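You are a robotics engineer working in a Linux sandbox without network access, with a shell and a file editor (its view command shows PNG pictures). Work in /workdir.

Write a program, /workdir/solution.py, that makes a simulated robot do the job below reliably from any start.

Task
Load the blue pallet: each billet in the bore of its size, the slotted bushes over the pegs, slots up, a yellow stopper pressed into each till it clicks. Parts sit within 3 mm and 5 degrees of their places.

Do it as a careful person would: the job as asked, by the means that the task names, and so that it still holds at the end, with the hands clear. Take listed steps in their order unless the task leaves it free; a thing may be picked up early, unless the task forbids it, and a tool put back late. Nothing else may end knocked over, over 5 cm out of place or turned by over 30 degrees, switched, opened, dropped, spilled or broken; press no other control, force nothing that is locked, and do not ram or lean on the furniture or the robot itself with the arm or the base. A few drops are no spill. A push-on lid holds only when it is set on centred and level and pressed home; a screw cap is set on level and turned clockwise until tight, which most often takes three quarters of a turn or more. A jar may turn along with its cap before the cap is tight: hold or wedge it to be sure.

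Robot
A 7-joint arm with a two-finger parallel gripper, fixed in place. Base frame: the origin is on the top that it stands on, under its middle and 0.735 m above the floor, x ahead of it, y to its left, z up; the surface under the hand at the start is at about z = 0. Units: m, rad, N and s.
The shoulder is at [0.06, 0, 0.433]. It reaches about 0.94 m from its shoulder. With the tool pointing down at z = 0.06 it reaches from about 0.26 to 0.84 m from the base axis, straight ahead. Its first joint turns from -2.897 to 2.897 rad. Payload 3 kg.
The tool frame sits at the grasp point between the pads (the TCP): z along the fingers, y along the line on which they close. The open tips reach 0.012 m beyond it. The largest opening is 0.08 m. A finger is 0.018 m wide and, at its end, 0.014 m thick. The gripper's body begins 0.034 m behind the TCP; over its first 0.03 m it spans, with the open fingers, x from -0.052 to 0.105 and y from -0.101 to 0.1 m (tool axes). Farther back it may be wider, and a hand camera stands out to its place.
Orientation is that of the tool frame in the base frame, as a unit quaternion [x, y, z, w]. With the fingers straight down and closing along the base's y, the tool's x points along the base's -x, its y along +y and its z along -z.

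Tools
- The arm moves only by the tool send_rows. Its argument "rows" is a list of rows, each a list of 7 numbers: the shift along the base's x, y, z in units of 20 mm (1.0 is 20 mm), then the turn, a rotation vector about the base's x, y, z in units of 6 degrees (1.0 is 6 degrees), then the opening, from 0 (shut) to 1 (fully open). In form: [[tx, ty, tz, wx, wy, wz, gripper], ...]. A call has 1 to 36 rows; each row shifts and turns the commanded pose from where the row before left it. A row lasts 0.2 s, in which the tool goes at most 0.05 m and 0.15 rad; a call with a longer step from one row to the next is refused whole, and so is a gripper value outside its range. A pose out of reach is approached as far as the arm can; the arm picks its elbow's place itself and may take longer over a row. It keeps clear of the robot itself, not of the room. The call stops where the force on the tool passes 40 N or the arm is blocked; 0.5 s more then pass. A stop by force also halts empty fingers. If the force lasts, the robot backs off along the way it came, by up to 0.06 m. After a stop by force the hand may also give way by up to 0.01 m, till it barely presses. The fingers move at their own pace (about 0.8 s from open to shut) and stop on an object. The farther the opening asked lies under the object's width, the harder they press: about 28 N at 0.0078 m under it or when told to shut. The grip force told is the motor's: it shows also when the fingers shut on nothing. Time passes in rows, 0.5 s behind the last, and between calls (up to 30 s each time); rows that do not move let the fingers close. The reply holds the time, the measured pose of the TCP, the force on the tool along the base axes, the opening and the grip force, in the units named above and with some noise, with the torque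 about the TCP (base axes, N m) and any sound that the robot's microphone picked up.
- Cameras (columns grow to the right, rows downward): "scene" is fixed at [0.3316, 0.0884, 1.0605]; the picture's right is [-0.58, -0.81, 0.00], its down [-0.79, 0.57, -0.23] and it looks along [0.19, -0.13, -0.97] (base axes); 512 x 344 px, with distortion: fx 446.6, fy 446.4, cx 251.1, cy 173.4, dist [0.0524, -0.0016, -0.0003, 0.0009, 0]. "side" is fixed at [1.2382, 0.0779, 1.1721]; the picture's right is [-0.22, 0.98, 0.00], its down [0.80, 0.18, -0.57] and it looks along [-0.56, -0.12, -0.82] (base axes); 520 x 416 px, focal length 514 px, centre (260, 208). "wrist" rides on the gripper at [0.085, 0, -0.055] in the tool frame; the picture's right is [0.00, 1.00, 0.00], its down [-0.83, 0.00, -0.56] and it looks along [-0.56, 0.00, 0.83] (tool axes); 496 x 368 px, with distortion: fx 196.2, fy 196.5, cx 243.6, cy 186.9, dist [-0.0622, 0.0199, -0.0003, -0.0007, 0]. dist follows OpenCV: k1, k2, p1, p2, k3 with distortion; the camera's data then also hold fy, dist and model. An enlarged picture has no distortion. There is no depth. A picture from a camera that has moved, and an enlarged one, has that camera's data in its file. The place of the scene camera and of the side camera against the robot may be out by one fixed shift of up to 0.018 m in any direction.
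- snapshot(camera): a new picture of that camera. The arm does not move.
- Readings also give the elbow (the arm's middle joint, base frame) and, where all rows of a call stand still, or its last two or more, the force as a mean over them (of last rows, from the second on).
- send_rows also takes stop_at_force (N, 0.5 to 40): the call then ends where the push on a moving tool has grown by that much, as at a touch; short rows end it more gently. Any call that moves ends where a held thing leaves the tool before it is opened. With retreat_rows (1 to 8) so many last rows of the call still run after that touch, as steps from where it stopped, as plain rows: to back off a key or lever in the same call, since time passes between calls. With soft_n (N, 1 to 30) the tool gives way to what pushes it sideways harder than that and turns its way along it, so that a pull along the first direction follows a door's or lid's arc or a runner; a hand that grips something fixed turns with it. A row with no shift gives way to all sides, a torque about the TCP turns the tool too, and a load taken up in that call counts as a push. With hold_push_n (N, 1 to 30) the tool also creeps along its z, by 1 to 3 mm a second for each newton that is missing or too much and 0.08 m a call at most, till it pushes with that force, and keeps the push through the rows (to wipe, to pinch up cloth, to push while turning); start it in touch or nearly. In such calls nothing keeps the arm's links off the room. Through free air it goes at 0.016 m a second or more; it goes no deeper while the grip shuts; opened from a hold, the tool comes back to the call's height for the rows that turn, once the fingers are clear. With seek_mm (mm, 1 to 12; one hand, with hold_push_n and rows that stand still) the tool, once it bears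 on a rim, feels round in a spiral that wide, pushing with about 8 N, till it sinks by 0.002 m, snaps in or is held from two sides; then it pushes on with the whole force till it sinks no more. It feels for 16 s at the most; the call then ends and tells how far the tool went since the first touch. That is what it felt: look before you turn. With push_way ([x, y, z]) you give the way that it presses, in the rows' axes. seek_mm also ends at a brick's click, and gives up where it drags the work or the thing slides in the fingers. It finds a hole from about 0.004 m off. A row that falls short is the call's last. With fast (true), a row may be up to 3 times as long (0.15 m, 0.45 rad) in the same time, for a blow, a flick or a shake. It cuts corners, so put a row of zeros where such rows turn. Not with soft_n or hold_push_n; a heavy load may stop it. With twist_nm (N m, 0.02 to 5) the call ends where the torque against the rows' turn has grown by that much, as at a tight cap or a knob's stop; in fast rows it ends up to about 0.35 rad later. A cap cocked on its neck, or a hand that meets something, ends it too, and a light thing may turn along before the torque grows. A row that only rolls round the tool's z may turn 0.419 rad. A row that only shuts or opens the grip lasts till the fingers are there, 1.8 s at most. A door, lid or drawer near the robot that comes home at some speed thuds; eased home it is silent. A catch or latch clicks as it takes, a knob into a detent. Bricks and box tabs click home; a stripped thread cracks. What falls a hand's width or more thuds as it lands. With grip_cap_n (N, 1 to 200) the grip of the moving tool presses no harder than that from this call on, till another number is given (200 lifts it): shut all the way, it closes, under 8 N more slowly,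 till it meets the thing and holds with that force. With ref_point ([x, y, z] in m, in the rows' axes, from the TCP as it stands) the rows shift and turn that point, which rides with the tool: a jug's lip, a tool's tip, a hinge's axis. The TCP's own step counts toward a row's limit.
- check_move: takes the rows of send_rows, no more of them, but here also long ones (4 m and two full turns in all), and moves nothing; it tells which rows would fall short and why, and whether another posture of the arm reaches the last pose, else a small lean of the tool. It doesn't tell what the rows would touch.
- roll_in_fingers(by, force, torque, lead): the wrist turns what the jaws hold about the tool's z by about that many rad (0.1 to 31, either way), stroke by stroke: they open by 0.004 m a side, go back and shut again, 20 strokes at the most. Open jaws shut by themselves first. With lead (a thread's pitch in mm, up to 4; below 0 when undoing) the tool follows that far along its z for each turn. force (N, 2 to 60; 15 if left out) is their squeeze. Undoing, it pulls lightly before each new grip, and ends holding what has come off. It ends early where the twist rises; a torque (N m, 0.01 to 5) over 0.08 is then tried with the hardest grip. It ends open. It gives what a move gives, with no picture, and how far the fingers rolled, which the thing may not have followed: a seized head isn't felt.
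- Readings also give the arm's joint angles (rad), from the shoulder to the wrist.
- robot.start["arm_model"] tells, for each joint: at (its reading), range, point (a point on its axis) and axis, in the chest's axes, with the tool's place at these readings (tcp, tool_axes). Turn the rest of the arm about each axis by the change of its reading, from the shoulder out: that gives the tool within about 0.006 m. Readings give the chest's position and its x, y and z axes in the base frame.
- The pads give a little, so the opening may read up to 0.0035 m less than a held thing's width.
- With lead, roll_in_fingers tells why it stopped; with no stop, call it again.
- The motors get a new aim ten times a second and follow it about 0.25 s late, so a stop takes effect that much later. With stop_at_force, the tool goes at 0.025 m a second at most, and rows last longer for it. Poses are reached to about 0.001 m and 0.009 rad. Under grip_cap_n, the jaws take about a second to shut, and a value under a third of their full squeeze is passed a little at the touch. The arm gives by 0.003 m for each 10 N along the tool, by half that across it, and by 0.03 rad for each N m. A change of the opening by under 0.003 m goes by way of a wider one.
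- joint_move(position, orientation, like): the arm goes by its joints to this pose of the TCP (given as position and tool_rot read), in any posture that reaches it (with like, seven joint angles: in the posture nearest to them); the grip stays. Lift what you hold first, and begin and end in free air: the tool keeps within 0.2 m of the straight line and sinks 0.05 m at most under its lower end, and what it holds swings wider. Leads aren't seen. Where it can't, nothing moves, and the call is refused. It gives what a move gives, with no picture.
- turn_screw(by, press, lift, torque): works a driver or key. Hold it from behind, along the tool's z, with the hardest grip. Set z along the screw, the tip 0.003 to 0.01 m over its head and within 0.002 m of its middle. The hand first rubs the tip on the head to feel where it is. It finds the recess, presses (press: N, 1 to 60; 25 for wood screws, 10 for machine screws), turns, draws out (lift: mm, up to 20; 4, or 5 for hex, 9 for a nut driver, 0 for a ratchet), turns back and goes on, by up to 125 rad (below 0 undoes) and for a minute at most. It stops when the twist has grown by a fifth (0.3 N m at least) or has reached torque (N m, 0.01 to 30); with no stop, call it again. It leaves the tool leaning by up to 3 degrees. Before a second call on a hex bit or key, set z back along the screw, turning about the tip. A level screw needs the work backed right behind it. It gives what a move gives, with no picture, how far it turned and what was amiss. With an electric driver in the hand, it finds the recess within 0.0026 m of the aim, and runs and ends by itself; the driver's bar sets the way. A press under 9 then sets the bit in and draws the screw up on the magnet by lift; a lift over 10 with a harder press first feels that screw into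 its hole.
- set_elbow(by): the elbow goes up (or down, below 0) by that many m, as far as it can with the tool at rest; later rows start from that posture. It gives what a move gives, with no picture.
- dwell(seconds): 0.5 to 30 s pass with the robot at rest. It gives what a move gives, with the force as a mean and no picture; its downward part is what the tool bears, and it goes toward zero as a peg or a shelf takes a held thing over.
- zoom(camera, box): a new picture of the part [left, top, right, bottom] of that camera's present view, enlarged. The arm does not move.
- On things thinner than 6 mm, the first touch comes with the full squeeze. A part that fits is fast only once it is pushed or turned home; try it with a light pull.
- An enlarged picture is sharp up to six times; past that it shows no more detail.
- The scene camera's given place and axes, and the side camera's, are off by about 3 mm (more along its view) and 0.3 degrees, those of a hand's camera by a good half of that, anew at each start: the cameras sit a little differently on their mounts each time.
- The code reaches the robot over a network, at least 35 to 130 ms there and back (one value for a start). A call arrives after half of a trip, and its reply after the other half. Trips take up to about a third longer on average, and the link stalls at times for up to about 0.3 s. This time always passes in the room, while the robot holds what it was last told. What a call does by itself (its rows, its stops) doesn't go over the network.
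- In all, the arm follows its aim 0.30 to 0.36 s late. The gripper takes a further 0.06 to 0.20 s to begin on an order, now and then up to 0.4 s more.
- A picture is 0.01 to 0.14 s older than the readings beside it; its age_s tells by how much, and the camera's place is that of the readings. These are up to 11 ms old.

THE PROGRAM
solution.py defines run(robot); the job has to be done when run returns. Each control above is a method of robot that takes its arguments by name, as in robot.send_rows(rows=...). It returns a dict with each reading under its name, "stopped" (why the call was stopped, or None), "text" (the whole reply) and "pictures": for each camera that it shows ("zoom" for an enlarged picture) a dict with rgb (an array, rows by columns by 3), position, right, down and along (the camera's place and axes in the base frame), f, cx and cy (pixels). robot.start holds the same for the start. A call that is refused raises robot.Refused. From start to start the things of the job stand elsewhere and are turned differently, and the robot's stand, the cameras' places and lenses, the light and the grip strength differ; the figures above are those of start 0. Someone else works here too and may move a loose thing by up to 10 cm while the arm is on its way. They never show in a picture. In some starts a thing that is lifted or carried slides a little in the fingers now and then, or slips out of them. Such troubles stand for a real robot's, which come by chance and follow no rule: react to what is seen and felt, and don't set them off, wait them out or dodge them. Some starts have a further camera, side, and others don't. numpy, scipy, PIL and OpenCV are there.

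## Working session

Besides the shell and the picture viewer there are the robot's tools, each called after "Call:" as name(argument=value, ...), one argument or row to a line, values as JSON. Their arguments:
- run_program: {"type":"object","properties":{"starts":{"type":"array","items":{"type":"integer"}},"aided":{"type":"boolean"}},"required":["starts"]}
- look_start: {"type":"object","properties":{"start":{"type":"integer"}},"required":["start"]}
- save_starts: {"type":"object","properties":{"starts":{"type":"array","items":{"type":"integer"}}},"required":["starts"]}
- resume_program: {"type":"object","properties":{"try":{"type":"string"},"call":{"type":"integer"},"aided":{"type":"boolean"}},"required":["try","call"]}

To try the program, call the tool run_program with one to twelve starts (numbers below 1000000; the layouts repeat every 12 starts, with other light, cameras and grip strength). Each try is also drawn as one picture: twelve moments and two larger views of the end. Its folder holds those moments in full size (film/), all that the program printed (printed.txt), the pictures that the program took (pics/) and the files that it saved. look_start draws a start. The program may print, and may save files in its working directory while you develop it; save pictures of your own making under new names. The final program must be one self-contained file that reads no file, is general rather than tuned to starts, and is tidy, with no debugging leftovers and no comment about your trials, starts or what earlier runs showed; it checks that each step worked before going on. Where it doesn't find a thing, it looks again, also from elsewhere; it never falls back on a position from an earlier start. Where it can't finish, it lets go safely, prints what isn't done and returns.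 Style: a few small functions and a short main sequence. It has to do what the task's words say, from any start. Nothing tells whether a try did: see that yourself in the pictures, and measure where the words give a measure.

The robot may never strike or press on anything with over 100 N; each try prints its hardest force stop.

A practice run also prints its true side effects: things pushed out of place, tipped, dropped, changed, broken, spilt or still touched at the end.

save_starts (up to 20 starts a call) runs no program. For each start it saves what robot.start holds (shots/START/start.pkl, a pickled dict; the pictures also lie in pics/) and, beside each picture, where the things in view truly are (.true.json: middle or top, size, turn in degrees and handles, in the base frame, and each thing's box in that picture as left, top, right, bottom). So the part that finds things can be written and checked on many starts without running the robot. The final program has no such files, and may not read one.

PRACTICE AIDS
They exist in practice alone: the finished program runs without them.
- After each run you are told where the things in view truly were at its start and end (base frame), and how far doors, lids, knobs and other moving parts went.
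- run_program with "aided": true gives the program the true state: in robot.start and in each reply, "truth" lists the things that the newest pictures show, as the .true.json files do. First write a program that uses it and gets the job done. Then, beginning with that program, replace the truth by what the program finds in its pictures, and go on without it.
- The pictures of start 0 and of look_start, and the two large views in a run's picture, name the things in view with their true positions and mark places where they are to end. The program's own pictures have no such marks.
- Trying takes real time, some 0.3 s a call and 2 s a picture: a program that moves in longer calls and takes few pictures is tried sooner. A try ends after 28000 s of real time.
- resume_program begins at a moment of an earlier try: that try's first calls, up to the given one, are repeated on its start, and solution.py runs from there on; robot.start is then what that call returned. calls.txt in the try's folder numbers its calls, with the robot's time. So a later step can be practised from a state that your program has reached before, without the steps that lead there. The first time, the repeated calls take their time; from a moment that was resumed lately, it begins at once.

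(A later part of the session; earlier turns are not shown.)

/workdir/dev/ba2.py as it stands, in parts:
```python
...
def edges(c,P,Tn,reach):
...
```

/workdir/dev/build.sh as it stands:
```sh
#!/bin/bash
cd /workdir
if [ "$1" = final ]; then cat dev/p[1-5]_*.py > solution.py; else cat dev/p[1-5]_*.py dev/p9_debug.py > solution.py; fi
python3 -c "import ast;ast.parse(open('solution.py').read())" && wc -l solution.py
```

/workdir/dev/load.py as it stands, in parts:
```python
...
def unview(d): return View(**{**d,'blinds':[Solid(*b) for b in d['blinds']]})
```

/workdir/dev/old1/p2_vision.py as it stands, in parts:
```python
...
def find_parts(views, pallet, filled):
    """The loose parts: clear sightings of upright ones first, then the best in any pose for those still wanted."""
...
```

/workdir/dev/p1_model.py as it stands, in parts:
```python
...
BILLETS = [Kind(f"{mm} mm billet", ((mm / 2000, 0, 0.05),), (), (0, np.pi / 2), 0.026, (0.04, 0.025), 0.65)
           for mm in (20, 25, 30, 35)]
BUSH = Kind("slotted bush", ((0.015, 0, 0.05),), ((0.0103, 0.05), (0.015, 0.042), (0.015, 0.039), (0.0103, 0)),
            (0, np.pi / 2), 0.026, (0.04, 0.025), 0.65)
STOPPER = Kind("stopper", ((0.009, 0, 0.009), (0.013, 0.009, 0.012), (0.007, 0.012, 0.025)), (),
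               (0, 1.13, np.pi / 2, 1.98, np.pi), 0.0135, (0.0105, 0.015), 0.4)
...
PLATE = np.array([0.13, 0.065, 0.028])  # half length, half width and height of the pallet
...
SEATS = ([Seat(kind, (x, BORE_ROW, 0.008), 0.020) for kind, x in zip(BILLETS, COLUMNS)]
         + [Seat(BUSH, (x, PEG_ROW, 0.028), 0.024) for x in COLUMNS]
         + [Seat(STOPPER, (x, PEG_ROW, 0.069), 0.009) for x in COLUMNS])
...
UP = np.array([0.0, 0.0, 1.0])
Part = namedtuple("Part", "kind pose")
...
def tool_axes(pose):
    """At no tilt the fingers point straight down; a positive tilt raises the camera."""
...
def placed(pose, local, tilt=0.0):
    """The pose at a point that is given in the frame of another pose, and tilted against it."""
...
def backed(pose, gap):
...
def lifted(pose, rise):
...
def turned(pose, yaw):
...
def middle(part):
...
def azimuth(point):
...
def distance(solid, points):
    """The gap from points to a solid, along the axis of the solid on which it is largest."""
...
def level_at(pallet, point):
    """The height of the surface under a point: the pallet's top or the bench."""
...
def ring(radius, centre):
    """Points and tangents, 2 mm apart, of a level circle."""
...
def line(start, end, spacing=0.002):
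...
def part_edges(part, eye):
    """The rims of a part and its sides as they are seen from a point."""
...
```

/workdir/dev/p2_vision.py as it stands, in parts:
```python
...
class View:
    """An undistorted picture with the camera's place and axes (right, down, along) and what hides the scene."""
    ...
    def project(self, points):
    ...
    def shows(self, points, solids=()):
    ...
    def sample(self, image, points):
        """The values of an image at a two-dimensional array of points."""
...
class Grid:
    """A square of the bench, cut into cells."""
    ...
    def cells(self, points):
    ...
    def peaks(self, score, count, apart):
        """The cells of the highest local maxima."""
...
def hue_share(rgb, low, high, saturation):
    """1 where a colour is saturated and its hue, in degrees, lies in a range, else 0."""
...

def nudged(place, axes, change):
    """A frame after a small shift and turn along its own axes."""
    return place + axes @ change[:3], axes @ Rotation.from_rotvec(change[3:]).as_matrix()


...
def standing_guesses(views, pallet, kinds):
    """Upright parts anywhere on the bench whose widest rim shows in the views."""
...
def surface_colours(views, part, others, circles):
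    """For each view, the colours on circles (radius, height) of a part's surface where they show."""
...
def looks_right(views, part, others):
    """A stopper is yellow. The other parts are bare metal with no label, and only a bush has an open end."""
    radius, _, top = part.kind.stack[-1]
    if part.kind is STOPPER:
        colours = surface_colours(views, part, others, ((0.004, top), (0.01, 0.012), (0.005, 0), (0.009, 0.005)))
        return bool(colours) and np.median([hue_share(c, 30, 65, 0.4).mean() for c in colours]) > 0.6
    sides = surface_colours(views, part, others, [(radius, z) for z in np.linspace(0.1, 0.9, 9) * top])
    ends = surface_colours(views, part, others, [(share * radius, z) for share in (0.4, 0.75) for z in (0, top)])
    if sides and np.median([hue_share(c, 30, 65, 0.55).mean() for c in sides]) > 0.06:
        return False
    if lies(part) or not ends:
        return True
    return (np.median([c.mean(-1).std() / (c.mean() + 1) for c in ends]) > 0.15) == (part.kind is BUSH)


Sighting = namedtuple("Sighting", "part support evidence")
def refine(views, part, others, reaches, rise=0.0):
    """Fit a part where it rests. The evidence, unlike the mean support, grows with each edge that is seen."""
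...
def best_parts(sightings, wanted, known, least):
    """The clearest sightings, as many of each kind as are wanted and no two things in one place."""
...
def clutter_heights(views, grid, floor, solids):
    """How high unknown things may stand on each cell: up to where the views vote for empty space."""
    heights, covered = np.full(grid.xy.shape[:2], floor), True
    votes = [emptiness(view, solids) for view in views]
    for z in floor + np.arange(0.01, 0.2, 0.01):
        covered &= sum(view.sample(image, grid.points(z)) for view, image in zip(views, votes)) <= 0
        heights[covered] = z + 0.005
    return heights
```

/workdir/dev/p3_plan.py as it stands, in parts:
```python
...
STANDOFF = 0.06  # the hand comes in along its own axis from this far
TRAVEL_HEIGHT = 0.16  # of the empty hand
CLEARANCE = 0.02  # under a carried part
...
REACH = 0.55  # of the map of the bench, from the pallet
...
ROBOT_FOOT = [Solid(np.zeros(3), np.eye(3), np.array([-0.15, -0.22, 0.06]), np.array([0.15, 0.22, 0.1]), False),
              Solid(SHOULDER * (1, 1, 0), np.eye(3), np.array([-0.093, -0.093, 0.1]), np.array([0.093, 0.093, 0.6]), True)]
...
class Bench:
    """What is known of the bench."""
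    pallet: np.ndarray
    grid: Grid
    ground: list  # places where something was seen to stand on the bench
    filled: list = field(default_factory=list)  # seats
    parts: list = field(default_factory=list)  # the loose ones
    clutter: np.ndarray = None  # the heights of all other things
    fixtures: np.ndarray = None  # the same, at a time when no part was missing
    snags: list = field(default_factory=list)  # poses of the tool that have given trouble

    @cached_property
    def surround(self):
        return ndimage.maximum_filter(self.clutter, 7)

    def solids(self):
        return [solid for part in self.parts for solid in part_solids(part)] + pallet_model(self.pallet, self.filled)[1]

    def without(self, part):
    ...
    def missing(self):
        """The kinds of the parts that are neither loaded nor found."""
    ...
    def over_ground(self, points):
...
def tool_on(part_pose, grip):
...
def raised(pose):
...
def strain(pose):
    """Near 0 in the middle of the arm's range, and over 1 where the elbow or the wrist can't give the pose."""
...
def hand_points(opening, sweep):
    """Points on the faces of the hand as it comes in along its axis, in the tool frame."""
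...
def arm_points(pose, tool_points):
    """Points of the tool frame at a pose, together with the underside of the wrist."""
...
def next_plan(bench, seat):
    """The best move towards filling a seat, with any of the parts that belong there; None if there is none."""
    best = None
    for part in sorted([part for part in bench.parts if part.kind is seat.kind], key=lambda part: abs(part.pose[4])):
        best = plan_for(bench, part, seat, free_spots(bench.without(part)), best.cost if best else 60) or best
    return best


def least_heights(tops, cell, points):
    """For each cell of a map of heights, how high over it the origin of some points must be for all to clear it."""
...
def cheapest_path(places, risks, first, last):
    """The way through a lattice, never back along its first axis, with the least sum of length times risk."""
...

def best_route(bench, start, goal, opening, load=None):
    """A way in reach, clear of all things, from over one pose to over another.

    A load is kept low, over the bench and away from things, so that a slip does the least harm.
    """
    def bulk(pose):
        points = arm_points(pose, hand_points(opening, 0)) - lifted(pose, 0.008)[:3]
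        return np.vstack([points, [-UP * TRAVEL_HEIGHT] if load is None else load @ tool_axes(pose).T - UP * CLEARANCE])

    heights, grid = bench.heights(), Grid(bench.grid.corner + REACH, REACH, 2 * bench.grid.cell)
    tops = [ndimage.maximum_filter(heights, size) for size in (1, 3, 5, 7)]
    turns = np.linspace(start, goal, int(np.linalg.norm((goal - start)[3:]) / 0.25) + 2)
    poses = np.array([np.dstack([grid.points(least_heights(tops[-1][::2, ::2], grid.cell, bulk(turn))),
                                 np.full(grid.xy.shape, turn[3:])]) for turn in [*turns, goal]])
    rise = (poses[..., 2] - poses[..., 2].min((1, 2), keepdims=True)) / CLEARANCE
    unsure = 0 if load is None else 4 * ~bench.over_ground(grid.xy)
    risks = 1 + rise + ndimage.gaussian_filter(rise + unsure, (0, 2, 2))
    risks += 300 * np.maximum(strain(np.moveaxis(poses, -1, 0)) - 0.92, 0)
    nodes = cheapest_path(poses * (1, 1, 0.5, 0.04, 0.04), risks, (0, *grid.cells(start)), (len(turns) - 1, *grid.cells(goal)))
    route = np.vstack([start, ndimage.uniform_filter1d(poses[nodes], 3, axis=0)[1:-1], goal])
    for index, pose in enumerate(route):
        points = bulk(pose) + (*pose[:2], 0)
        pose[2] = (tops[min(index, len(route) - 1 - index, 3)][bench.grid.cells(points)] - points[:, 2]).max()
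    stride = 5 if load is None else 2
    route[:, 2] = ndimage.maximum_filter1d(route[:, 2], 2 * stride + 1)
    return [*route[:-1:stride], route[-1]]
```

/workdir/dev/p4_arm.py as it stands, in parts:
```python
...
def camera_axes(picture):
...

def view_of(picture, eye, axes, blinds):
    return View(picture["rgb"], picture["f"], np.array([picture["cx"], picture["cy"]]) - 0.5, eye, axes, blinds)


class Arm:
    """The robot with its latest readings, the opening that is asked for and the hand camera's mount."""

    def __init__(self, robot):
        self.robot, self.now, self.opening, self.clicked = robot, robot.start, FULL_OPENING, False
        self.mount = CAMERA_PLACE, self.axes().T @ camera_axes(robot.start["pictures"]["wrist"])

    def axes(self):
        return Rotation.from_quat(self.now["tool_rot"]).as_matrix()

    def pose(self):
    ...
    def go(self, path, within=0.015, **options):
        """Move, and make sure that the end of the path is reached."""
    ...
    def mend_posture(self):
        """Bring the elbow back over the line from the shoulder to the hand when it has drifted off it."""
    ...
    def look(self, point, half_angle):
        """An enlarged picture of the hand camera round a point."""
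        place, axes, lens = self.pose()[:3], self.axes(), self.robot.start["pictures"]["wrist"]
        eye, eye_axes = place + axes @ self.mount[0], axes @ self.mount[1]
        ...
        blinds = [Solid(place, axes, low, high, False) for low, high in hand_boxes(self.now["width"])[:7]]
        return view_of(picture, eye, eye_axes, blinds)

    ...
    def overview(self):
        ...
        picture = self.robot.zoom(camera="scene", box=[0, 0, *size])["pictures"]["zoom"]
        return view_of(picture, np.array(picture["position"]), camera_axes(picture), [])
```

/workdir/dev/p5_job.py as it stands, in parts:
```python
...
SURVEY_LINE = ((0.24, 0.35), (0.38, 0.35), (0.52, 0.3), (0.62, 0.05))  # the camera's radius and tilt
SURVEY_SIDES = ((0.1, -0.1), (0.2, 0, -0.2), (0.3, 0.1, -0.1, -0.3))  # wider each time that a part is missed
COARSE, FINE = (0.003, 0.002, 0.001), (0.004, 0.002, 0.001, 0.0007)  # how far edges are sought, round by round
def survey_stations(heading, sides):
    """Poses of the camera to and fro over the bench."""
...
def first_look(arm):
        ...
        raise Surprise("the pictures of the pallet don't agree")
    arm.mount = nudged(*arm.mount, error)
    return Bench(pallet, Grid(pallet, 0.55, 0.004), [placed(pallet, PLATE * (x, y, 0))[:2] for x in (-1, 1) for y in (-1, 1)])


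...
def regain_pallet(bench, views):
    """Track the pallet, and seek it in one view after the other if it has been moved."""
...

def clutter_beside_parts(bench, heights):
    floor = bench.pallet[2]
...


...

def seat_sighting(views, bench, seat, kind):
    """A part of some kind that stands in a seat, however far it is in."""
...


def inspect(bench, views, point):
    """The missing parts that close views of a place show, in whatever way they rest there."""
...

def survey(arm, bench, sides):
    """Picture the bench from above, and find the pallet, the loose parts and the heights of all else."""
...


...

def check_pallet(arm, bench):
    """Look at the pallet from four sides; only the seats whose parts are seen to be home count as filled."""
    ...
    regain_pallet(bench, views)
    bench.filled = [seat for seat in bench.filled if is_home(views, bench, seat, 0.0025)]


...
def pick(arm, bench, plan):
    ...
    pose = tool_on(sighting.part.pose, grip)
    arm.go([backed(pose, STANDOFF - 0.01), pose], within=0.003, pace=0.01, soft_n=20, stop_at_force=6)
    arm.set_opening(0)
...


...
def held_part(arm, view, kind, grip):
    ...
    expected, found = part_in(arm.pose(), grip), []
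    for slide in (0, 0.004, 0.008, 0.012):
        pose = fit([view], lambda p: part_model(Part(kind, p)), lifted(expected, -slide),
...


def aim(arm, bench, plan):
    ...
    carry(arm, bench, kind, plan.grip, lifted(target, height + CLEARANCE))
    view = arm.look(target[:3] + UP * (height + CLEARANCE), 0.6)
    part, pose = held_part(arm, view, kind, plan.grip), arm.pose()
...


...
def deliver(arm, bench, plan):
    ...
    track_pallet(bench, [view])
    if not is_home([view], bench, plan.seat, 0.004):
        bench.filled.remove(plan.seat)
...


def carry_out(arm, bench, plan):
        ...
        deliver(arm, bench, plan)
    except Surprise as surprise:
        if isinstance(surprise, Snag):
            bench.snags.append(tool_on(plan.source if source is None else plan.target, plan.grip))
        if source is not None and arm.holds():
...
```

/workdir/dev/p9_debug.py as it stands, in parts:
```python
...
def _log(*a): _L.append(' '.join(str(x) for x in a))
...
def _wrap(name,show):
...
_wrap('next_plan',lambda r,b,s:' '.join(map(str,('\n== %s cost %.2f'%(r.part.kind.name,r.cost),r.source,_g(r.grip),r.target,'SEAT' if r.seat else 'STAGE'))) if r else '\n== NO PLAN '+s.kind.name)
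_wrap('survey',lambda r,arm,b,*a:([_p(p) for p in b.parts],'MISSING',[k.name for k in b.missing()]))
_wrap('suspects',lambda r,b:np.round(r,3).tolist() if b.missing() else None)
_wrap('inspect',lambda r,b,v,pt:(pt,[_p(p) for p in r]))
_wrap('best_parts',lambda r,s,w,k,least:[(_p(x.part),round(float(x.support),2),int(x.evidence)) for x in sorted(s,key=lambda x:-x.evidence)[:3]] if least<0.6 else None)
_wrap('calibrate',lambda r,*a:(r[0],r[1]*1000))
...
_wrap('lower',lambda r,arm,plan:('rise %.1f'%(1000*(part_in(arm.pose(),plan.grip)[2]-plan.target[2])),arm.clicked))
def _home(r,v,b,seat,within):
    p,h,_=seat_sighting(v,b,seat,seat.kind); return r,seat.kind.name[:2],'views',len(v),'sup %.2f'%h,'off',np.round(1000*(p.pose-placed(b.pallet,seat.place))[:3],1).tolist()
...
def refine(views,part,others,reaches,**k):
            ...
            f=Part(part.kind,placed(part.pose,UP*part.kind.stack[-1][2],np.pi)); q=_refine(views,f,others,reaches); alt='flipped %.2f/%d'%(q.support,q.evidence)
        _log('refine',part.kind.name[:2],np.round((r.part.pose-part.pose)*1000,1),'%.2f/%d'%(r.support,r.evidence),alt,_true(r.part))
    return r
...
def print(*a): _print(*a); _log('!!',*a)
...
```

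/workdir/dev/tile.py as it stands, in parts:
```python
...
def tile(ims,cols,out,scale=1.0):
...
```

```bash
cd /workdir && cat > dev/lib.py <<'EOF'
exec(open('dev/load.py').read())
KK={k.name:k for k in BILLETS+[BUSH,STOPPER]}
def truth(s):
    T={}
    for f in sorted(glob.glob(f'shots/{s}/pics/*.true.json')+glob.glob(f'shots/{s+12}/pics/*.true.json')):
        j=json.load(open(f)); j=j if isinstance(j,list) else j.get('things',j)
        for t in j:
            T[(t['name'],tuple(np.round(t.get('centre',t.get('top')),2)))]=t
    return list(T.values())
def data(s):
    d=pickle.load(open(f'runs/018_start{12+s}/survey.pkl','rb'))
    for k in('pv','views','oblique'): d[k]=[unview(v) if v else None for v in d[k]]
    return d
def hm(h):
    im=cv2.applyColorMap(np.clip(h/0.2*255,0,255).astype(np.uint8),cv2.COLORMAP_JET)
    return cv2.resize(im[::-1,::-1],None,fx=2,fy=2,interpolation=cv2.INTER_NEAREST)
def crop(v,p,r=40,sc=2.5):
    u=v.project(np.array(p)); M=np.float32([[sc,0,(r-u[0])*sc],[0,sc,(r-u[1])*sc]])
    return cv2.warpAffine(v.rgb[...,::-1],M,(int(2*r*sc),)*2,flags=cv2.INTER_CUBIC)
def sights(s): return [Sighting(Part(KK[n],p),a,e) for n,p,a,e in pickle.load(open(f'/tmp/sight{s}.pkl','rb'))]
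def pmap(f,xs):
    from multiprocessing import Pool
    with Pool(2) as pool: return pool.map(f,xs,1)
EOF
sed -i "1s#.*#exec(open('dev/lib.py').read())#; 2s#.*#K=KK#" dev/t16.py; OMP_NUM_THREADS=1 timeout 550 python3 dev/t16.py
```

```text
0 true hue 29..32 sat 0.15..0.22  false [('35', [0.77, -0.5], '0.83/77 h21 s0.41'), ('30', [0.76, -0.5], '0.55/25 h21 s0.41'), ('20', [0.14, -0.45], '0.53/12 h181 s0.11')]
1 true hue 33..34 sat 0.20..0.32  false [('35', [0.18, -0.9], '0.63/34 h23 s0.44'), ('30', [-0.01, -0.86], '0.57/29 h29 s0.54'), ('30', [0.18, -0.9], '0.56/21 h22 s0.46'), ('35', [-0.01, -0.86], '0.54/25 h29 s0.53')]
2 true hue 41..46 sat 0.10..0.19  false [('35', [0.77, -0.51], '0.80/75 h25 s0.35'), ('30', [0.76, -0.51], '0.52/21 h24 s0.38')]
3 true hue 44..84 sat 0.02..0.08  false [('35', [0.9, 0.18], '0.84/82 h22 s0.28'), ('30', [0.89, 0.18], '0.63/38 h22 s0.29'), ('25', [0.3, -0.07], '0.62/34 h46 s0.14'), ('sl', [0.45, -0.18], '0.54/27 h196 s0.29')]
4 true hue 40..44 sat 0.19..0.26  false [('35', [0.77, -0.51], '0.86/85 h26 s0.42'), ('30', [0.76, -0.5], '0.57/29 h26 s0.43')]
5 true hue 36..37 sat 0.14..0.18  false [('35', [0.71, -0.5], '0.85/84 h23 s0.38'), ('30', [0.71, -0.51], '0.53/22 h22 s0.40'), ('20', [0.08, -0.45], '0.51/10 h180 s0.15')]
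6 true hue 30..32 sat 0.14..0.24  false [('35', [0.66, -0.45], '0.77/82 h21 s0.39')]
7 true hue 37..39 sat 0.09..0.15  false [('35', [0.71, -0.46], '0.87/86 h22 s0.36'), ('30', [0.71, -0.45], '0.58/30 h22 s0.37'), ('20', [0.71, -0.46], '0.52/16 h20 s0.36')]
8 true hue 17..24 sat 0.23..0.31  false [('35', [0.83, 0.18], '0.83/80 h16 s0.46'), ('30', [0.83, 0.18], '0.52/21 h16 s0.47')]
9 true hue 36..37 sat 0.17..0.23  false [('35', [0.77, -0.5], '0.86/82 h24 s0.41'), ('30', [0.76, -0.51], '0.54/23 h23 s0.43'), ('20', [0.13, -0.45], '0.53/12 h169 s0.14')]
10 true hue 36..37 sat 0.17..0.21  false [('35', [0.66, -0.5], '0.87/87 h23 s0.41'), ('30', [0.66, -0.51], '0.56/26 h22 s0.42'), ('20', [0.09, -0.45], '0.52/12 h138 s0.15')]
11 true hue 30..32 sat 0.23..0.31  false [('35', [0.77, -0.51], '0.81/74 h22 s0.45'), ('30', [0.76, -0.5], '0.64/41 h21 s0.47'), ('20', [0.13, -0.45], '0.52/11 h157 s0.10')]
```

```bash
cd /workdir && python3 - <<'EOF'
p=open('dev/p2_vision.py').read()
p=p.replace('''    if sides and np.median([hue_share(c, 30, 65, 0.55).mean() for c in sides]) > 0.06:
        return False
''','''    label, rust = (np.median([hue_share(c, *colour).mean() for c in sides] or 0) for colour in ((30, 65, 0.5), (0, 35, 0.2)))
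    if label > 0.06 or rust > 0.5:
        return False
''').replace("are bare metal with no label, and","are bright metal, with no label or rust, and")
p=p.replace('''def nudged(''','''def white_balance(views, pallet):
    """The gains for red, green and blue that make the bench round the pallet grey."""
    points = ring(0.16, pallet[:3])[0]
    colours = np.vstack([view.sample(view.smooth, points[None, view.shows(points)])[0] for view in views]) + 1
    return np.median(colours.mean(1, keepdims=True) / colours, 0)


def nudged(''')
open('dev/p2_vision.py','w').write(p)
p=open('dev/lib.py').read()
p=p.replace("    return d\n","    g=white_balance(d['pv'],d['pallet']); d['gains']=g\n    for v in d['views']+d['oblique']: v.rgb=np.clip(v.rgb*g,0,255).astype(np.float32)\n    return d\n")
open('dev/lib.py','w').write(p)
EOF
cat > dev/t16.py <<'EOF'
exec(open('dev/lib.py').read())
for s in range(12):
    S=sights(s); d=data(s); V=d['views']
    T=[(KN[t['name']],np.array(t['centre'])) for t in truth(s) if t['name'] in KN]
    near=lambda q:any(np.linalg.norm(c[:2]-q.part.pose[:2])<.02 for k,c in T)
    ok=lambda q:any(k is q.part.kind and np.linalg.norm(c[:2]-q.part.pose[:2])<.004 for k,c in T)
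    def st(q):
        part=q.part; r,_,top=part.kind.stack[-1]
        vs=sorted([v for v in V if v.shows(middle(part))],key=lambda v:np.linalg.norm(v.eye-middle(part)))[:5]
        c=surface_colours(vs,part,[],[(r,z) for z in np.linspace(.1,.9,9)*top])
        return [np.median([hue_share(x,*col).mean() for x in c]) for col in ((30,65,.5),(0,35,.2),(0,30,.15),(0,35,.25))]
    t=np.array([st(q) for q in S if ok(q) and q.part.kind is not STOPPER])
    print(s,d['gains'].round(2),'true max',t.max(0).round(2),' false',[(q.part.kind.name[:2],q.part.pose[:2].round(2).tolist(),np.round(st(q),2).tolist()) for q in sorted(S,key=lambda q:-q.support) if not near(q) and q.support>.6][:2])
EOF
OMP_NUM_THREADS=1 timeout 550 python3 dev/t16.py 2>&1 | sed 's/0000000[0-9]*//g; s/999999[0-9]*//g'
```

```text
0 [0.93 1.   1.08] true max [0. 0. 0. 0.]  false [('35', [0.77, -0.5], [0.0, 0.8600000143051147, 0.9800000190734863, 0.75])]
1 [0.91 0.99 1.12] true max [0.   0.01 0.   0.  ]  false [('35', [0.18, -0.9], [0.0, 0.8100000023841858, 0.8600000143051147, 0.7400000095367432])]
2 [0.96 0.98 1.06] true max [0. 0. 0. 0.]  false [('35', [0.77, -0.51], [0.0, 0.6800000071525574, 0.75, 0.5799999833106995])]
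3 [1.   0.99 1.01] true max [0. 0. 0. 0.]  false [('35', [0.9, 0.18], [0.0, 0.6800000071525574, 0.75, 0.5600000023841858]), ('30', [0.89, 0.18], [0.0, 0.800000011920929, 0.8600000143051147, 0.6])]
4 [0.93 0.98 1.11] true max [0. 0. 0. 0.]  false [('35', [0.77, -0.51], [0.0, 0.8500000238418579, 0.93, 0.7200000286102295])]
5 [0.94 0.99 1.08] true max [0. 0. 0. 0.]  false [('35', [0.71, -0.5], [0.0, 0.75, 0.8399999737739563, 0.6600000262260437])]
6 [0.94 1.   1.07] true max [0.   0.05 0.   0.02]  false [('35', [0.66, -0.45], [0.0, 0.8100000023841858, 0.8299999833106995, 0.7300000190734863])]
7 [0.96 0.99 1.06] true max [0. 0. 0. 0.]  false [('35', [0.71, -0.46], [0.0, 0.81, 0.87, 0.6700000166893005])]
8 [0.87 1.04 1.13] true max [0.   0.07 0.   0.03]  false [('35', [0.83, 0.18], [0.0, 0.8700000047683716, 0.9300000071525574, 0.68])]
9 [0.93 0.99 1.1 ] true max [0. 0. 0. 0.]  false [('35', [0.77, -0.5], [0.0, 0.800000011920929, 0.87, 0.6])]
10 [0.93 0.99 1.1 ] true max [0. 0. 0. 0.]  false [('35', [0.66, -0.5], [0.0, 0.8399999737739563, 0.9200000166893005, 0.6])]
11 [0.9  1.   1.13] true max [0. 0. 0. 0.]  false [('35', [0.77, -0.51], [0.0, 0.81, 0.9100000262260437, 0.7400000095367432]), ('30', [0.76, -0.5], [0.0, 1.0, 1.0, 0.9599999785423279])]
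```

```bash
cd /workdir && python3 - <<'EOF'
def sub(f,*pairs):
    p=open(f).read()
    for a,b in zip(pairs[::2],pairs[1::2]):
        assert p.count(a)==1,(f,a,p.count(a))
        p=p.replace(a,b)
    open(f,'w').write(p)
def between(f,a,b,new):
    p=open(f).read(); i=p.index(a); j=p.index(b,i) if b else len(p)
    open(f,'w').write(p[:i]+new+p[j:])
open('dev/ed.py','w').write('''def sub(f,*pairs):
    p=open(f).read()
    for a,b in zip(pairs[::2],pairs[1::2]):
        assert p.count(a)==1,(f,a,p.count(a))
        p=p.replace(a,b)
    open(f,'w').write(p)
def between(f,a,b,new):
    p=open(f).read(); i=p.index(a); j=p.index(b,i) if b else len(p)
    open(f,'w').write(p[:i]+new+p[j:])
P1,P2,P3,P4,P5,P9=['dev/'+n+'.py' for n in 'p1_model p2_vision p3_plan p4_arm p5_job p9_debug'.split()]
''')
exec(open('dev/ed.py').read())
sub(P2,'(0, 35, 0.2)))','(0, 32, 0.15)))','rust > 0.5','rust > 0.45','np.arange(0.01, 0.2, 0.01)','np.arange(0.01, 0.3, 0.01)')
between(P3,'def best_route(',None,'''def lowest_way(bench, tops, start, goal, bulk, careful):
    """Poses from start to goal that keep the hand low and in reach; a careful way also keeps off the bench's edges."""
    grid = Grid(bench.grid.corner + REACH, REACH, 2 * bench.grid.cell)
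    turns = np.linspace(start, goal, int(np.linalg.norm((goal - start)[3:]) / 0.25) + 2)
    heights = np.array([least_heights(tops[::2, ::2], grid.cell, bulk(turn)) for turn in [*turns, goal]])
    heights = np.maximum(heights, 0 if careful else TRAVEL_HEIGHT)
    poses = np.array([np.dstack([grid.points(z), np.full(grid.xy.shape, turn[3:])]) for z, turn in zip(heights, [*turns, goal])])
    rise = (heights - heights.min((1, 2), keepdims=True)) / CLEARANCE
    risks = 1 + rise + ndimage.gaussian_filter(rise + 4 * careful * ~bench.over_ground(grid.xy), (0, 2, 2))
    risks += 300 * np.maximum(strain(np.moveaxis(poses, -1, 0)) - 0.92, 0)
    nodes = cheapest_path(poses * (1, 1, 0.5, 0.04, 0.04), risks, (0, *grid.cells(start)), (len(turns) - 1, *grid.cells(goal)))
    return np.vstack([start, ndimage.uniform_filter1d(poses[nodes], 3, axis=0)[1:-1], goal])


def best_route(bench, start, goal, opening, load=()):
    """A way that clears all things, down to a goal or to as near over it as is surely free.

    A load is kept low, so that a slip does the least harm.
    """
    def bulk(pose):
        hand = arm_points(pose, hand_points(opening, 0)) - lifted(pose, 0.008)[:3]
        return np.vstack([hand, np.reshape(load, (-1, 3)) @ tool_axes(pose).T - UP * CLEARANCE])

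    heights, loaded = bench.heights(), len(load) > 0
    tops = [ndimage.maximum_filter(heights, size) for size in (1, 3, 5, 7)]  # the margin narrows at the ends
    route, stride = lowest_way(bench, tops[-1], start, goal, bulk, loaded), 2 if loaded else 5
    for index, pose in enumerate(route):
        points = bulk(pose) + (*pose[:2], 0)
        pose[2] = (tops[min(index, len(route) - 1 - index, 3)][bench.grid.cells(points)] - points[:, 2]).max()
    end = lifted(goal, max(route[-1, 2] - goal[2], 0))
    least = 0 if loaded else np.linspace(raised(start)[2], raised(goal)[2], len(route))
    route[:, 2] = np.maximum(ndimage.maximum_filter1d(route[:, 2], 2 * stride + 1), least)
    return [*route[:-1:stride], route[-1], end]
''')
sub(P3,'best.cost if best else 60','best.cost if best else 25',
'''    snags: list''','''    lost: np.ndarray = None  # where the hand was when something last went wrong
    snags: list''')
sub(P4,'''def view_of(picture, eye, axes, blinds):
    return View(picture["rgb"], picture["f"], np.array([picture["cx"], picture["cy"]]) - 0.5, eye, axes, blinds)''',
'''def view_of(picture, eye, axes, blinds=(), gains=1):
    centre = np.array([picture["cx"], picture["cy"]]) - 0.5
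    return View(picture["rgb"] * gains, picture["f"], centre, eye, axes, list(blinds))''',
'return view_of(picture, eye, eye_axes, blinds)','return view_of(picture, eye, eye_axes, blinds, self.gains)',
'camera_axes(picture), [])','camera_axes(picture))',
'''camera_axes(robot.start["pictures"]["wrist"])
''','''camera_axes(robot.start["pictures"]["wrist"])
        self.gains = np.ones(3)
''',"the hand camera's mount.","the hand camera's calibration.")
sub(P5,'''SURVEY_SIDES = ((0.1, -0.1), (0.2, 0, -0.2), (0.3, 0.1, -0.1, -0.3))  # wider each time that a part is missed''',
'''SURVEY_SIDES = ((-0.3, -0.1, 0.1, 0.3), (0.2, 0, -0.2))  # the second only if a part is missed''',
'arm.mount = nudged(*arm.mount, error)','arm.mount, arm.gains = nudged(*arm.mount, error), white_balance(views, pallet)',
'''    return Bench(pallet, Grid(pallet, 0.55, 0.004), [placed(pallet, PLATE * (x, y, 0))[:2] for x in (-1, 1) for y in (-1, 1)])''',
'''    corners = [placed(pallet, PLATE * (x, y, 0))[:2] for x in (-1, 1) for y in (-1, 1)]
    return Bench(pallet, Grid(pallet, REACH, 0.004), corners, lost=pallet)''')
between(P5,'def clutter_beside_parts','def seat_sighting','''def map_clutter(bench, views):
    floor, solids = bench.pallet[2], bench.solids()
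    gaps = np.min([distance(solid, bench.grid.points(floor + 0.01)) for solid in solids], 0)
    bench.clutter = np.where(gaps < 0.008, floor, clutter_heights(views, bench.grid, floor, solids))


def suspects(bench):
    """Where to look for a missing part: first at small things that are new, and near where it was lost."""
    grid, floor = bench.grid, bench.pallet[2]
    weights = 0.3 * (bench.clutter > floor) + 0.7 * (bench.clutter > ndimage.maximum_filter(bench.fixtures, 3))
    score = ndimage.gaussian_filter(weights, 1.5) - ndimage.gaussian_filter(weights, 8)
    nearness = 1 + np.exp(-((grid.xy - bench.lost[:2]) ** 2).sum(-1) / 0.15 ** 2)
    places = [(score[cell], grid.xy[cell]) for cell in grid.peaks(score * nearness, 6, 0.03)]
    places += [(0.2, placed(bench.pallet, PLATE * (x, 0, 0))[:2]) for x in (-0.5, 0.5)] + [(0.15, bench.lost[:2])]
    places.sort(key=lambda place: -place[0] * nearness[grid.cells(place[1])])
    return [np.r_[xy, level_at(bench.pallet, xy)] for _, xy in places]


''')
between(P5,'def survey(arm','def check_pallet','''def find_parts(arm, bench, views, stations):
    """Find the loose parts: those that stand where they stood, then by close looks from the stations the others."""
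    first, known, bench.parts = bench.fixtures is None, bench.parts, []
    guesses = standing_guesses(views, bench.pallet, list(dict.fromkeys(bench.missing())))
    sightings = [refine(views, guess, bench.solids() + ROBOT_FOOT, COARSE) for guess in guesses]
    bench.parts = [part for part in best_parts(sightings, bench.missing(), [], 0.52)
                   if first or any(np.linalg.norm(part.pose - turned(old.pose, 0)) < 0.005 for old in known)]
    map_clutter(bench, views)
    bench.fixtures = bench.clutter if first else bench.fixtures
    for point in suspects(bench):
        clear = [station for station, view in zip(stations, views[-len(stations):]) if view.shows(point, view.blinds + ROBOT_FOOT)]
        if bench.missing() and clear:
            nearest = sorted(clear, key=lambda station: np.linalg.norm(station[:3] - point))[:3]
            bench.parts += inspect(bench, [arm.look_from(station, point, 0.25) for station in nearest], point)
    new = [found for found in sightings if bench.fixtures[bench.grid.cells(found.part.pose)] < bench.pallet[2] + 0.02]
    bench.parts += best_parts(new, bench.missing(), bench.parts, 0.6)


def take_stock(arm, bench):
    """Picture the bench from above, and find the pallet, the loose parts and the heights of all else."""
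    views = []
    for sides in SURVEY_SIDES:
        arm.mend_posture()
        stations = survey_stations(azimuth(bench.pallet), sides)
        views += [arm.look_from(station) for station in stations]
        regain_pallet(bench, views)
        find_parts(arm, bench, views, stations)
        map_clutter(bench, views)
        bench.ground += [part.pose[:2] for part in bench.parts]
        if not bench.missing():
            bench.fixtures = bench.clutter
            return


def is_home(views, bench, seat):
    part, held, _ = seat_sighting(views, bench, seat, seat.kind)
    return held > 0.45 and part.pose[2] - placed(bench.pallet, seat.place)[2] < 0.3 * seat.depth


''')
sub(P5,'is_home(views, bench, seat, 0.0025)','is_home(views, bench, seat)','is_home([view], bench, plan.seat, 0.004)','is_home([view], bench, plan.seat)',
'for slide in (0, 0.004, 0.008, 0.012):','for slide in np.arange(0, 0.5 * kind.stack[-1][2], 0.004):',
'''    view = arm.look(target[:3] + UP * (height + CLEARANCE), 0.6)''','''    view = arm.look(target[:3] + UP * (height + CLEARANCE), 0.6)''',
'''    except Surprise as surprise:
        if isinstance''','''    except Surprise as surprise:
        bench.lost = tool_on(plan.source, plan.grip) if source is None else arm.pose()
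        if isinstance''',
'''    arm.go([backed(pose, STANDOFF - 0.01), pose], within''','''    arm.go([backed(pose, STANDOFF - 0.01), pose], within''')
sub(P9,"_wrap('survey',lambda r,arm,b,*a","_wrap('find_parts',lambda r,arm,b,*a",'def _home(r,v,b,seat,within)','def _home(r,v,b,seat)','if least<0.6 else','if least==0.58 else')
between(P9,"        alt=''","        _log('refine'","        alt=''\n")
EOF
grep -h "is_home.*'st'" runs/017_*/log.txt | awk -F'[][]' '{print $2}' | awk -F, '{print $3}' | sort -n | tr '\n' ' '; echo; grep -h "is_home.*views', 1," runs/017_*/log.txt | grep -v "'st'" | awk -F'[][]' '{print $2}' | awk -F, '{print $3}' | sort -n | tr '\n' ' '
cat > dev/t13.py <<'EOF'
exec(open('dev/lib.py').read())
class NoArm:
    def look_from(s,*a): raise RuntimeError('needs inspection')
def real_bench(s):
    d=data(s); P=d['pallet']; V=d['views']
    b=Bench(P,Grid(P,.55,.004),[placed(P, PLATE * (x, y, 0))[:2] for x in (-1, 1) for y in (-1, 1)],lost=P)
    find_parts(NoArm(),b,V,d['st']); b.ground+=[p.pose[:2] for p in b.parts]
    return b
def one(s):
    t=time.time(); b=real_bench(s); im=hm(b.heights()); 
    T=[(KN[t['name']],np.array(t['centre'])) for t in truth(s) if t['name'] in KN]
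    out=['layout %d %.0fs wrong %s'%(s,time.time()-t,[p for p in b.parts if not any(k is p.kind and np.linalg.norm(c[:2]-p.pose[:2])<.004 for k,c in T)])]
    px=lambda p:tuple((2*(len(b.grid.xy)-1-np.array(b.grid.cells(p))[::-1])).tolist())
    for seat in SEATS:
        for k in range(4):
            p=next_plan(b,seat)
            if not p: out.append(' NONE'); break
            b.parts=b.without(p.part).parts
            pose=tool_on(p.source,p.grip); part=Part(seat.kind,p.source)
            load=(part_edges(part,pose[:3])[0]-pose[:3])@tool_axes(pose)
            h=(p.seat.depth if p.seat else 0)+CLEARANCE; g=tool_on(lifted(p.target,h),p.grip)
            r=best_route(b,backed(lifted(pose,.004),.016),g,p.grip.width,load)
            z=[int(1000*(q[2]-pose[2])) for q in r]
            if p.cost>2 or z[0]>55 or r[-1][2]-g[2]>.01 or max(z)>100: out.append(' %s %.1f/%d%s str %.2f %s'%(seat.kind.name[:2],p.cost,np.degrees(p.grip.turn[1]),'' if p.seat else 'S',max(map(strain,r)),' '.join(map(str,z))))
            for u,v in zip(r,r[1:]): cv2.line(im,px(u),px(v),(255,255,255) if u[2]-pose[2]<.03 else (0,255,255) if u[2]-pose[2]<.06 else (255,0,255),1)
            if p.seat: b.filled.append(seat); break
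            b.parts.append(Part(seat.kind,p.target))
    return '\n'.join(out),im[40:-60,120:-60]
if __name__=='__main__':
    R=pmap(one,[int(a) for a in sys.argv[1:]] or range(12))
    print('\n'.join(r[0] for r in R)); tile([r[1] for r in R],min(len(R),4),'dev/a.png',1.1)
EOF
OMP_NUM_THREADS=1 timeout 570 python3 dev/t13.py
```

```text
 -0.2  -0.2  -0.2  -0.2  -0.2  -0.2  -0.1  -0.1  -0.1  -0.1  -0.1  -0.1  -0.1  -0.1  -0.1  -0.0  -0.0  -0.0  -0.0  -0.0  0.1  0.1  0.1  0.2  0.3  0.3  0.4  0.4  0.4  0.5  0.5  0.5  0.6  0.6  0.6  0.6  0.6  0.6  0.6  0.6  0.6  0.7  0.7  0.7  0.7  0.8  0.8  0.8  0.8  0.8  0.8  0.8  0.8  0.9  0.9  0.9  0.9  0.9  1.0  1.0  1.0  1.0  1.0  1.0  1.1  1.1  1.2  1.2  1.3  1.3  1.3  1.3  1.5  1.5  1.6  1.7  2.0  2.1  2.1  2.2 
 -3.3  -2.6  -2.6  -2.5  -2.4  -2.3  -2.1  -2.0  -1.9  -1.8  -1.8  -1.7  -1.7  -1.7  -1.7  -1.6  -1.6  -1.6  -1.6  -1.6  -1.5  -1.5  -1.5  -1.5  -1.5  -1.4  -1.4  -1.4  -1.4  -1.3  -1.3  -1.2  -1.2  -1.2  -1.2  -1.2  -1.1  -1.1  -1.1  -1.0  -1.0  -1.0  -1.0  -1.0  -1.0  -1.0  -0.9  -0.9  -0.8  -0.8  -0.8  -0.8  -0.8  -0.7  -0.7  -0.6  -0.6  -0.6  -0.6  -0.5  -0.5  -0.5  -0.5  -0.4  -0.3  -0.3  -0.0  0.1  0.3  0.4  2.3 layout 0 7s wrong []
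 25 7.0/42S str 0.90 35 35 35 35 20 20 20 20 20 20 20 20
 st 5.1/42S str 0.69 19 19 19 19 19 19 19 19 19 19
layout 1 8s wrong []
 30 6.3/36 str 0.83 43 54 54 36 19 19 19 19 19 19 19 19 34 47 47 70 70 70 70 47 47 47 47
layout 2 8s wrong []
 35 3.6/36 str 0.92 44 44 44 34 34 19 19 19 19 19 19 19 47 47 47 47 47 47 47
 sl 0.8/0 str 0.60 124 124 124 124 124 77 77 77 70 71
layout 3 7s wrong []
 35 7.9/50S str 0.86 19 19 19 19 19 19
 st 2.7/20 str 0.94 19 19 19 19 19 19 19 38 47 77 88 88 88 97 97 97 97 97
 st 5.8/42S str 0.78 19 25 34 34 34 34 25 24 24 19 19 19 19 19 19 19 19 19 19 19 19 19 19 19 19 19 19 19 19 19 19 25 25 34 34 34 19 29 29 29 29 19
layout 4 8s wrong []
 35 3.6/36 str 0.92 19 19 19 19 19 19 19 19 19 19 19 19 47 47 47 47 47 47 47
 st 4.1/29S str 0.78 19 19 19 19 19 19 19 19 19 19 20 22 22 22 22 19 19 19 19 19 19 19 19
layout 5 8s wrong []
 sl 5.2/42S str 0.84 20 35 35 35 20 20 20 20 20 20 20 20 20 20 34 34 34 34 34 44 44 44 44 44 44 34 34 34 20 20 20 20 20 20 20 35 35 35 35 35 35 20 20
layout 6 8s wrong []
 20 0.8/10 str 0.82 58 58 34 29 31 31 31 19 19 19 19 34 47 47 47 47 47 47 47 47 47 47
 30 4.6/0 str 0.90 115 115 115 77 42 20 20 20 20 20 20 20 35 47 47 47 47 47 47 47 47 47 48
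 sl 5.1/50S str 0.79 55 55 55 55 49 49 49 49 44 40 40 40 40 40 40 40 40 40 40 40 40 40 37 44 44 44 44 44 44 20 20 20 20 20 20
 st 2.1/20 str 0.90 19 19 19 19 38 88 97 97 97 97 97
 st 4.6/36S str 0.78 19 58 58 58 58 58 58 58 58 58 58 58 58 50 42 42 42 42 31 22 19 22 22 22 19 19 19 19 19
layout 7 8s wrong []
 sl 0.8/0 str 0.63 75 77 77 77 77 77 77 77 70 72
layout 8 8s wrong []
 35 8.2/20 str 0.70 189 195 195 20 20 20 20 20 20 20 20 20 35 47 47 47 47 47 47 47 48
layout 9 8s wrong []
 st 2.2/20 str 0.91 19 19 19 19 19 19 19 19 30 38 38 47 97 97 97 97 97
layout 10 8s wrong []
 sl 6.9/58S str 0.85 44 44 44 44 43 44 46 46 46 46 46 46 46 46 46 46 46 46 46 34 34 44 44 44 44 44 44 31 19 19
 st 4.5/36S str 0.88 58 58 58 58 58 52 52 52 52 52 52 52 46 58 58 58 58 58 58 58 58 58 58 58 58 58 50 42 42 42 38 25 20 20
layout 11 8s wrong []
 20 1.7/10 str 0.74 83 83 83 50 47 47
```

View /workdir/dev/a.png

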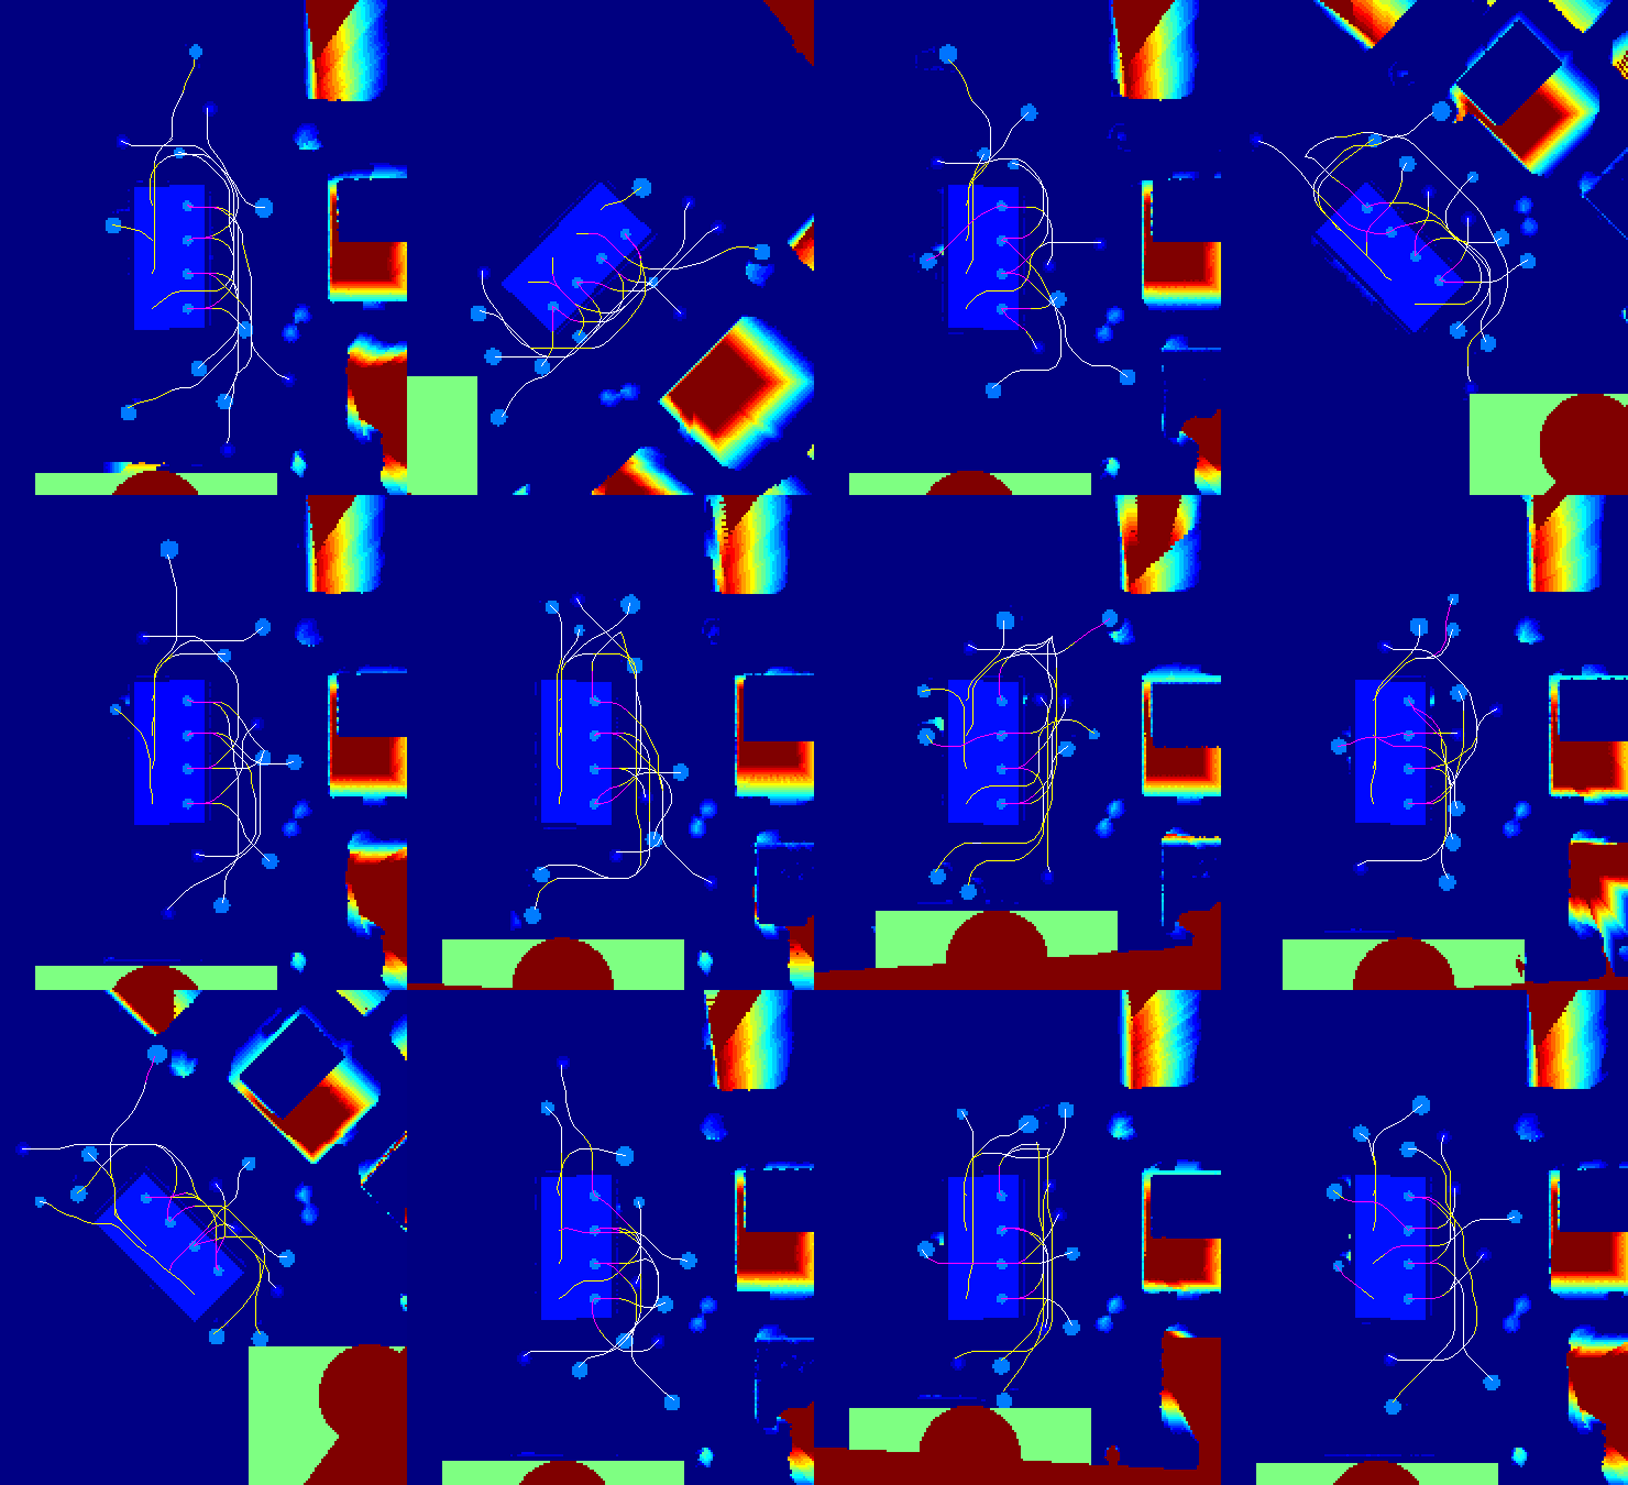

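```bash
cd /workdir && python3 - <<'EOF'
exec(open('dev/ed.py').read())
sub(P5,'< 0.3 * seat.depth','< 0.001 + seat.depth / 4')
EOF
dev/build.sh; cat > dev/show.sh <<'EOF'
#!/bin/bash
# brief of a run's log
for d in "$@"; do echo "=== $d"; grep -E "^==|^!!|STOP|^find_parts|^inspect|is_home \((np.)?False" $d/log.txt | grep -vE "push on|grown|SEAT \(" | cut -c1-${W:-200}; done
EOF
chmod +x dev/show.sh
```

```text
1297 solution.py
```

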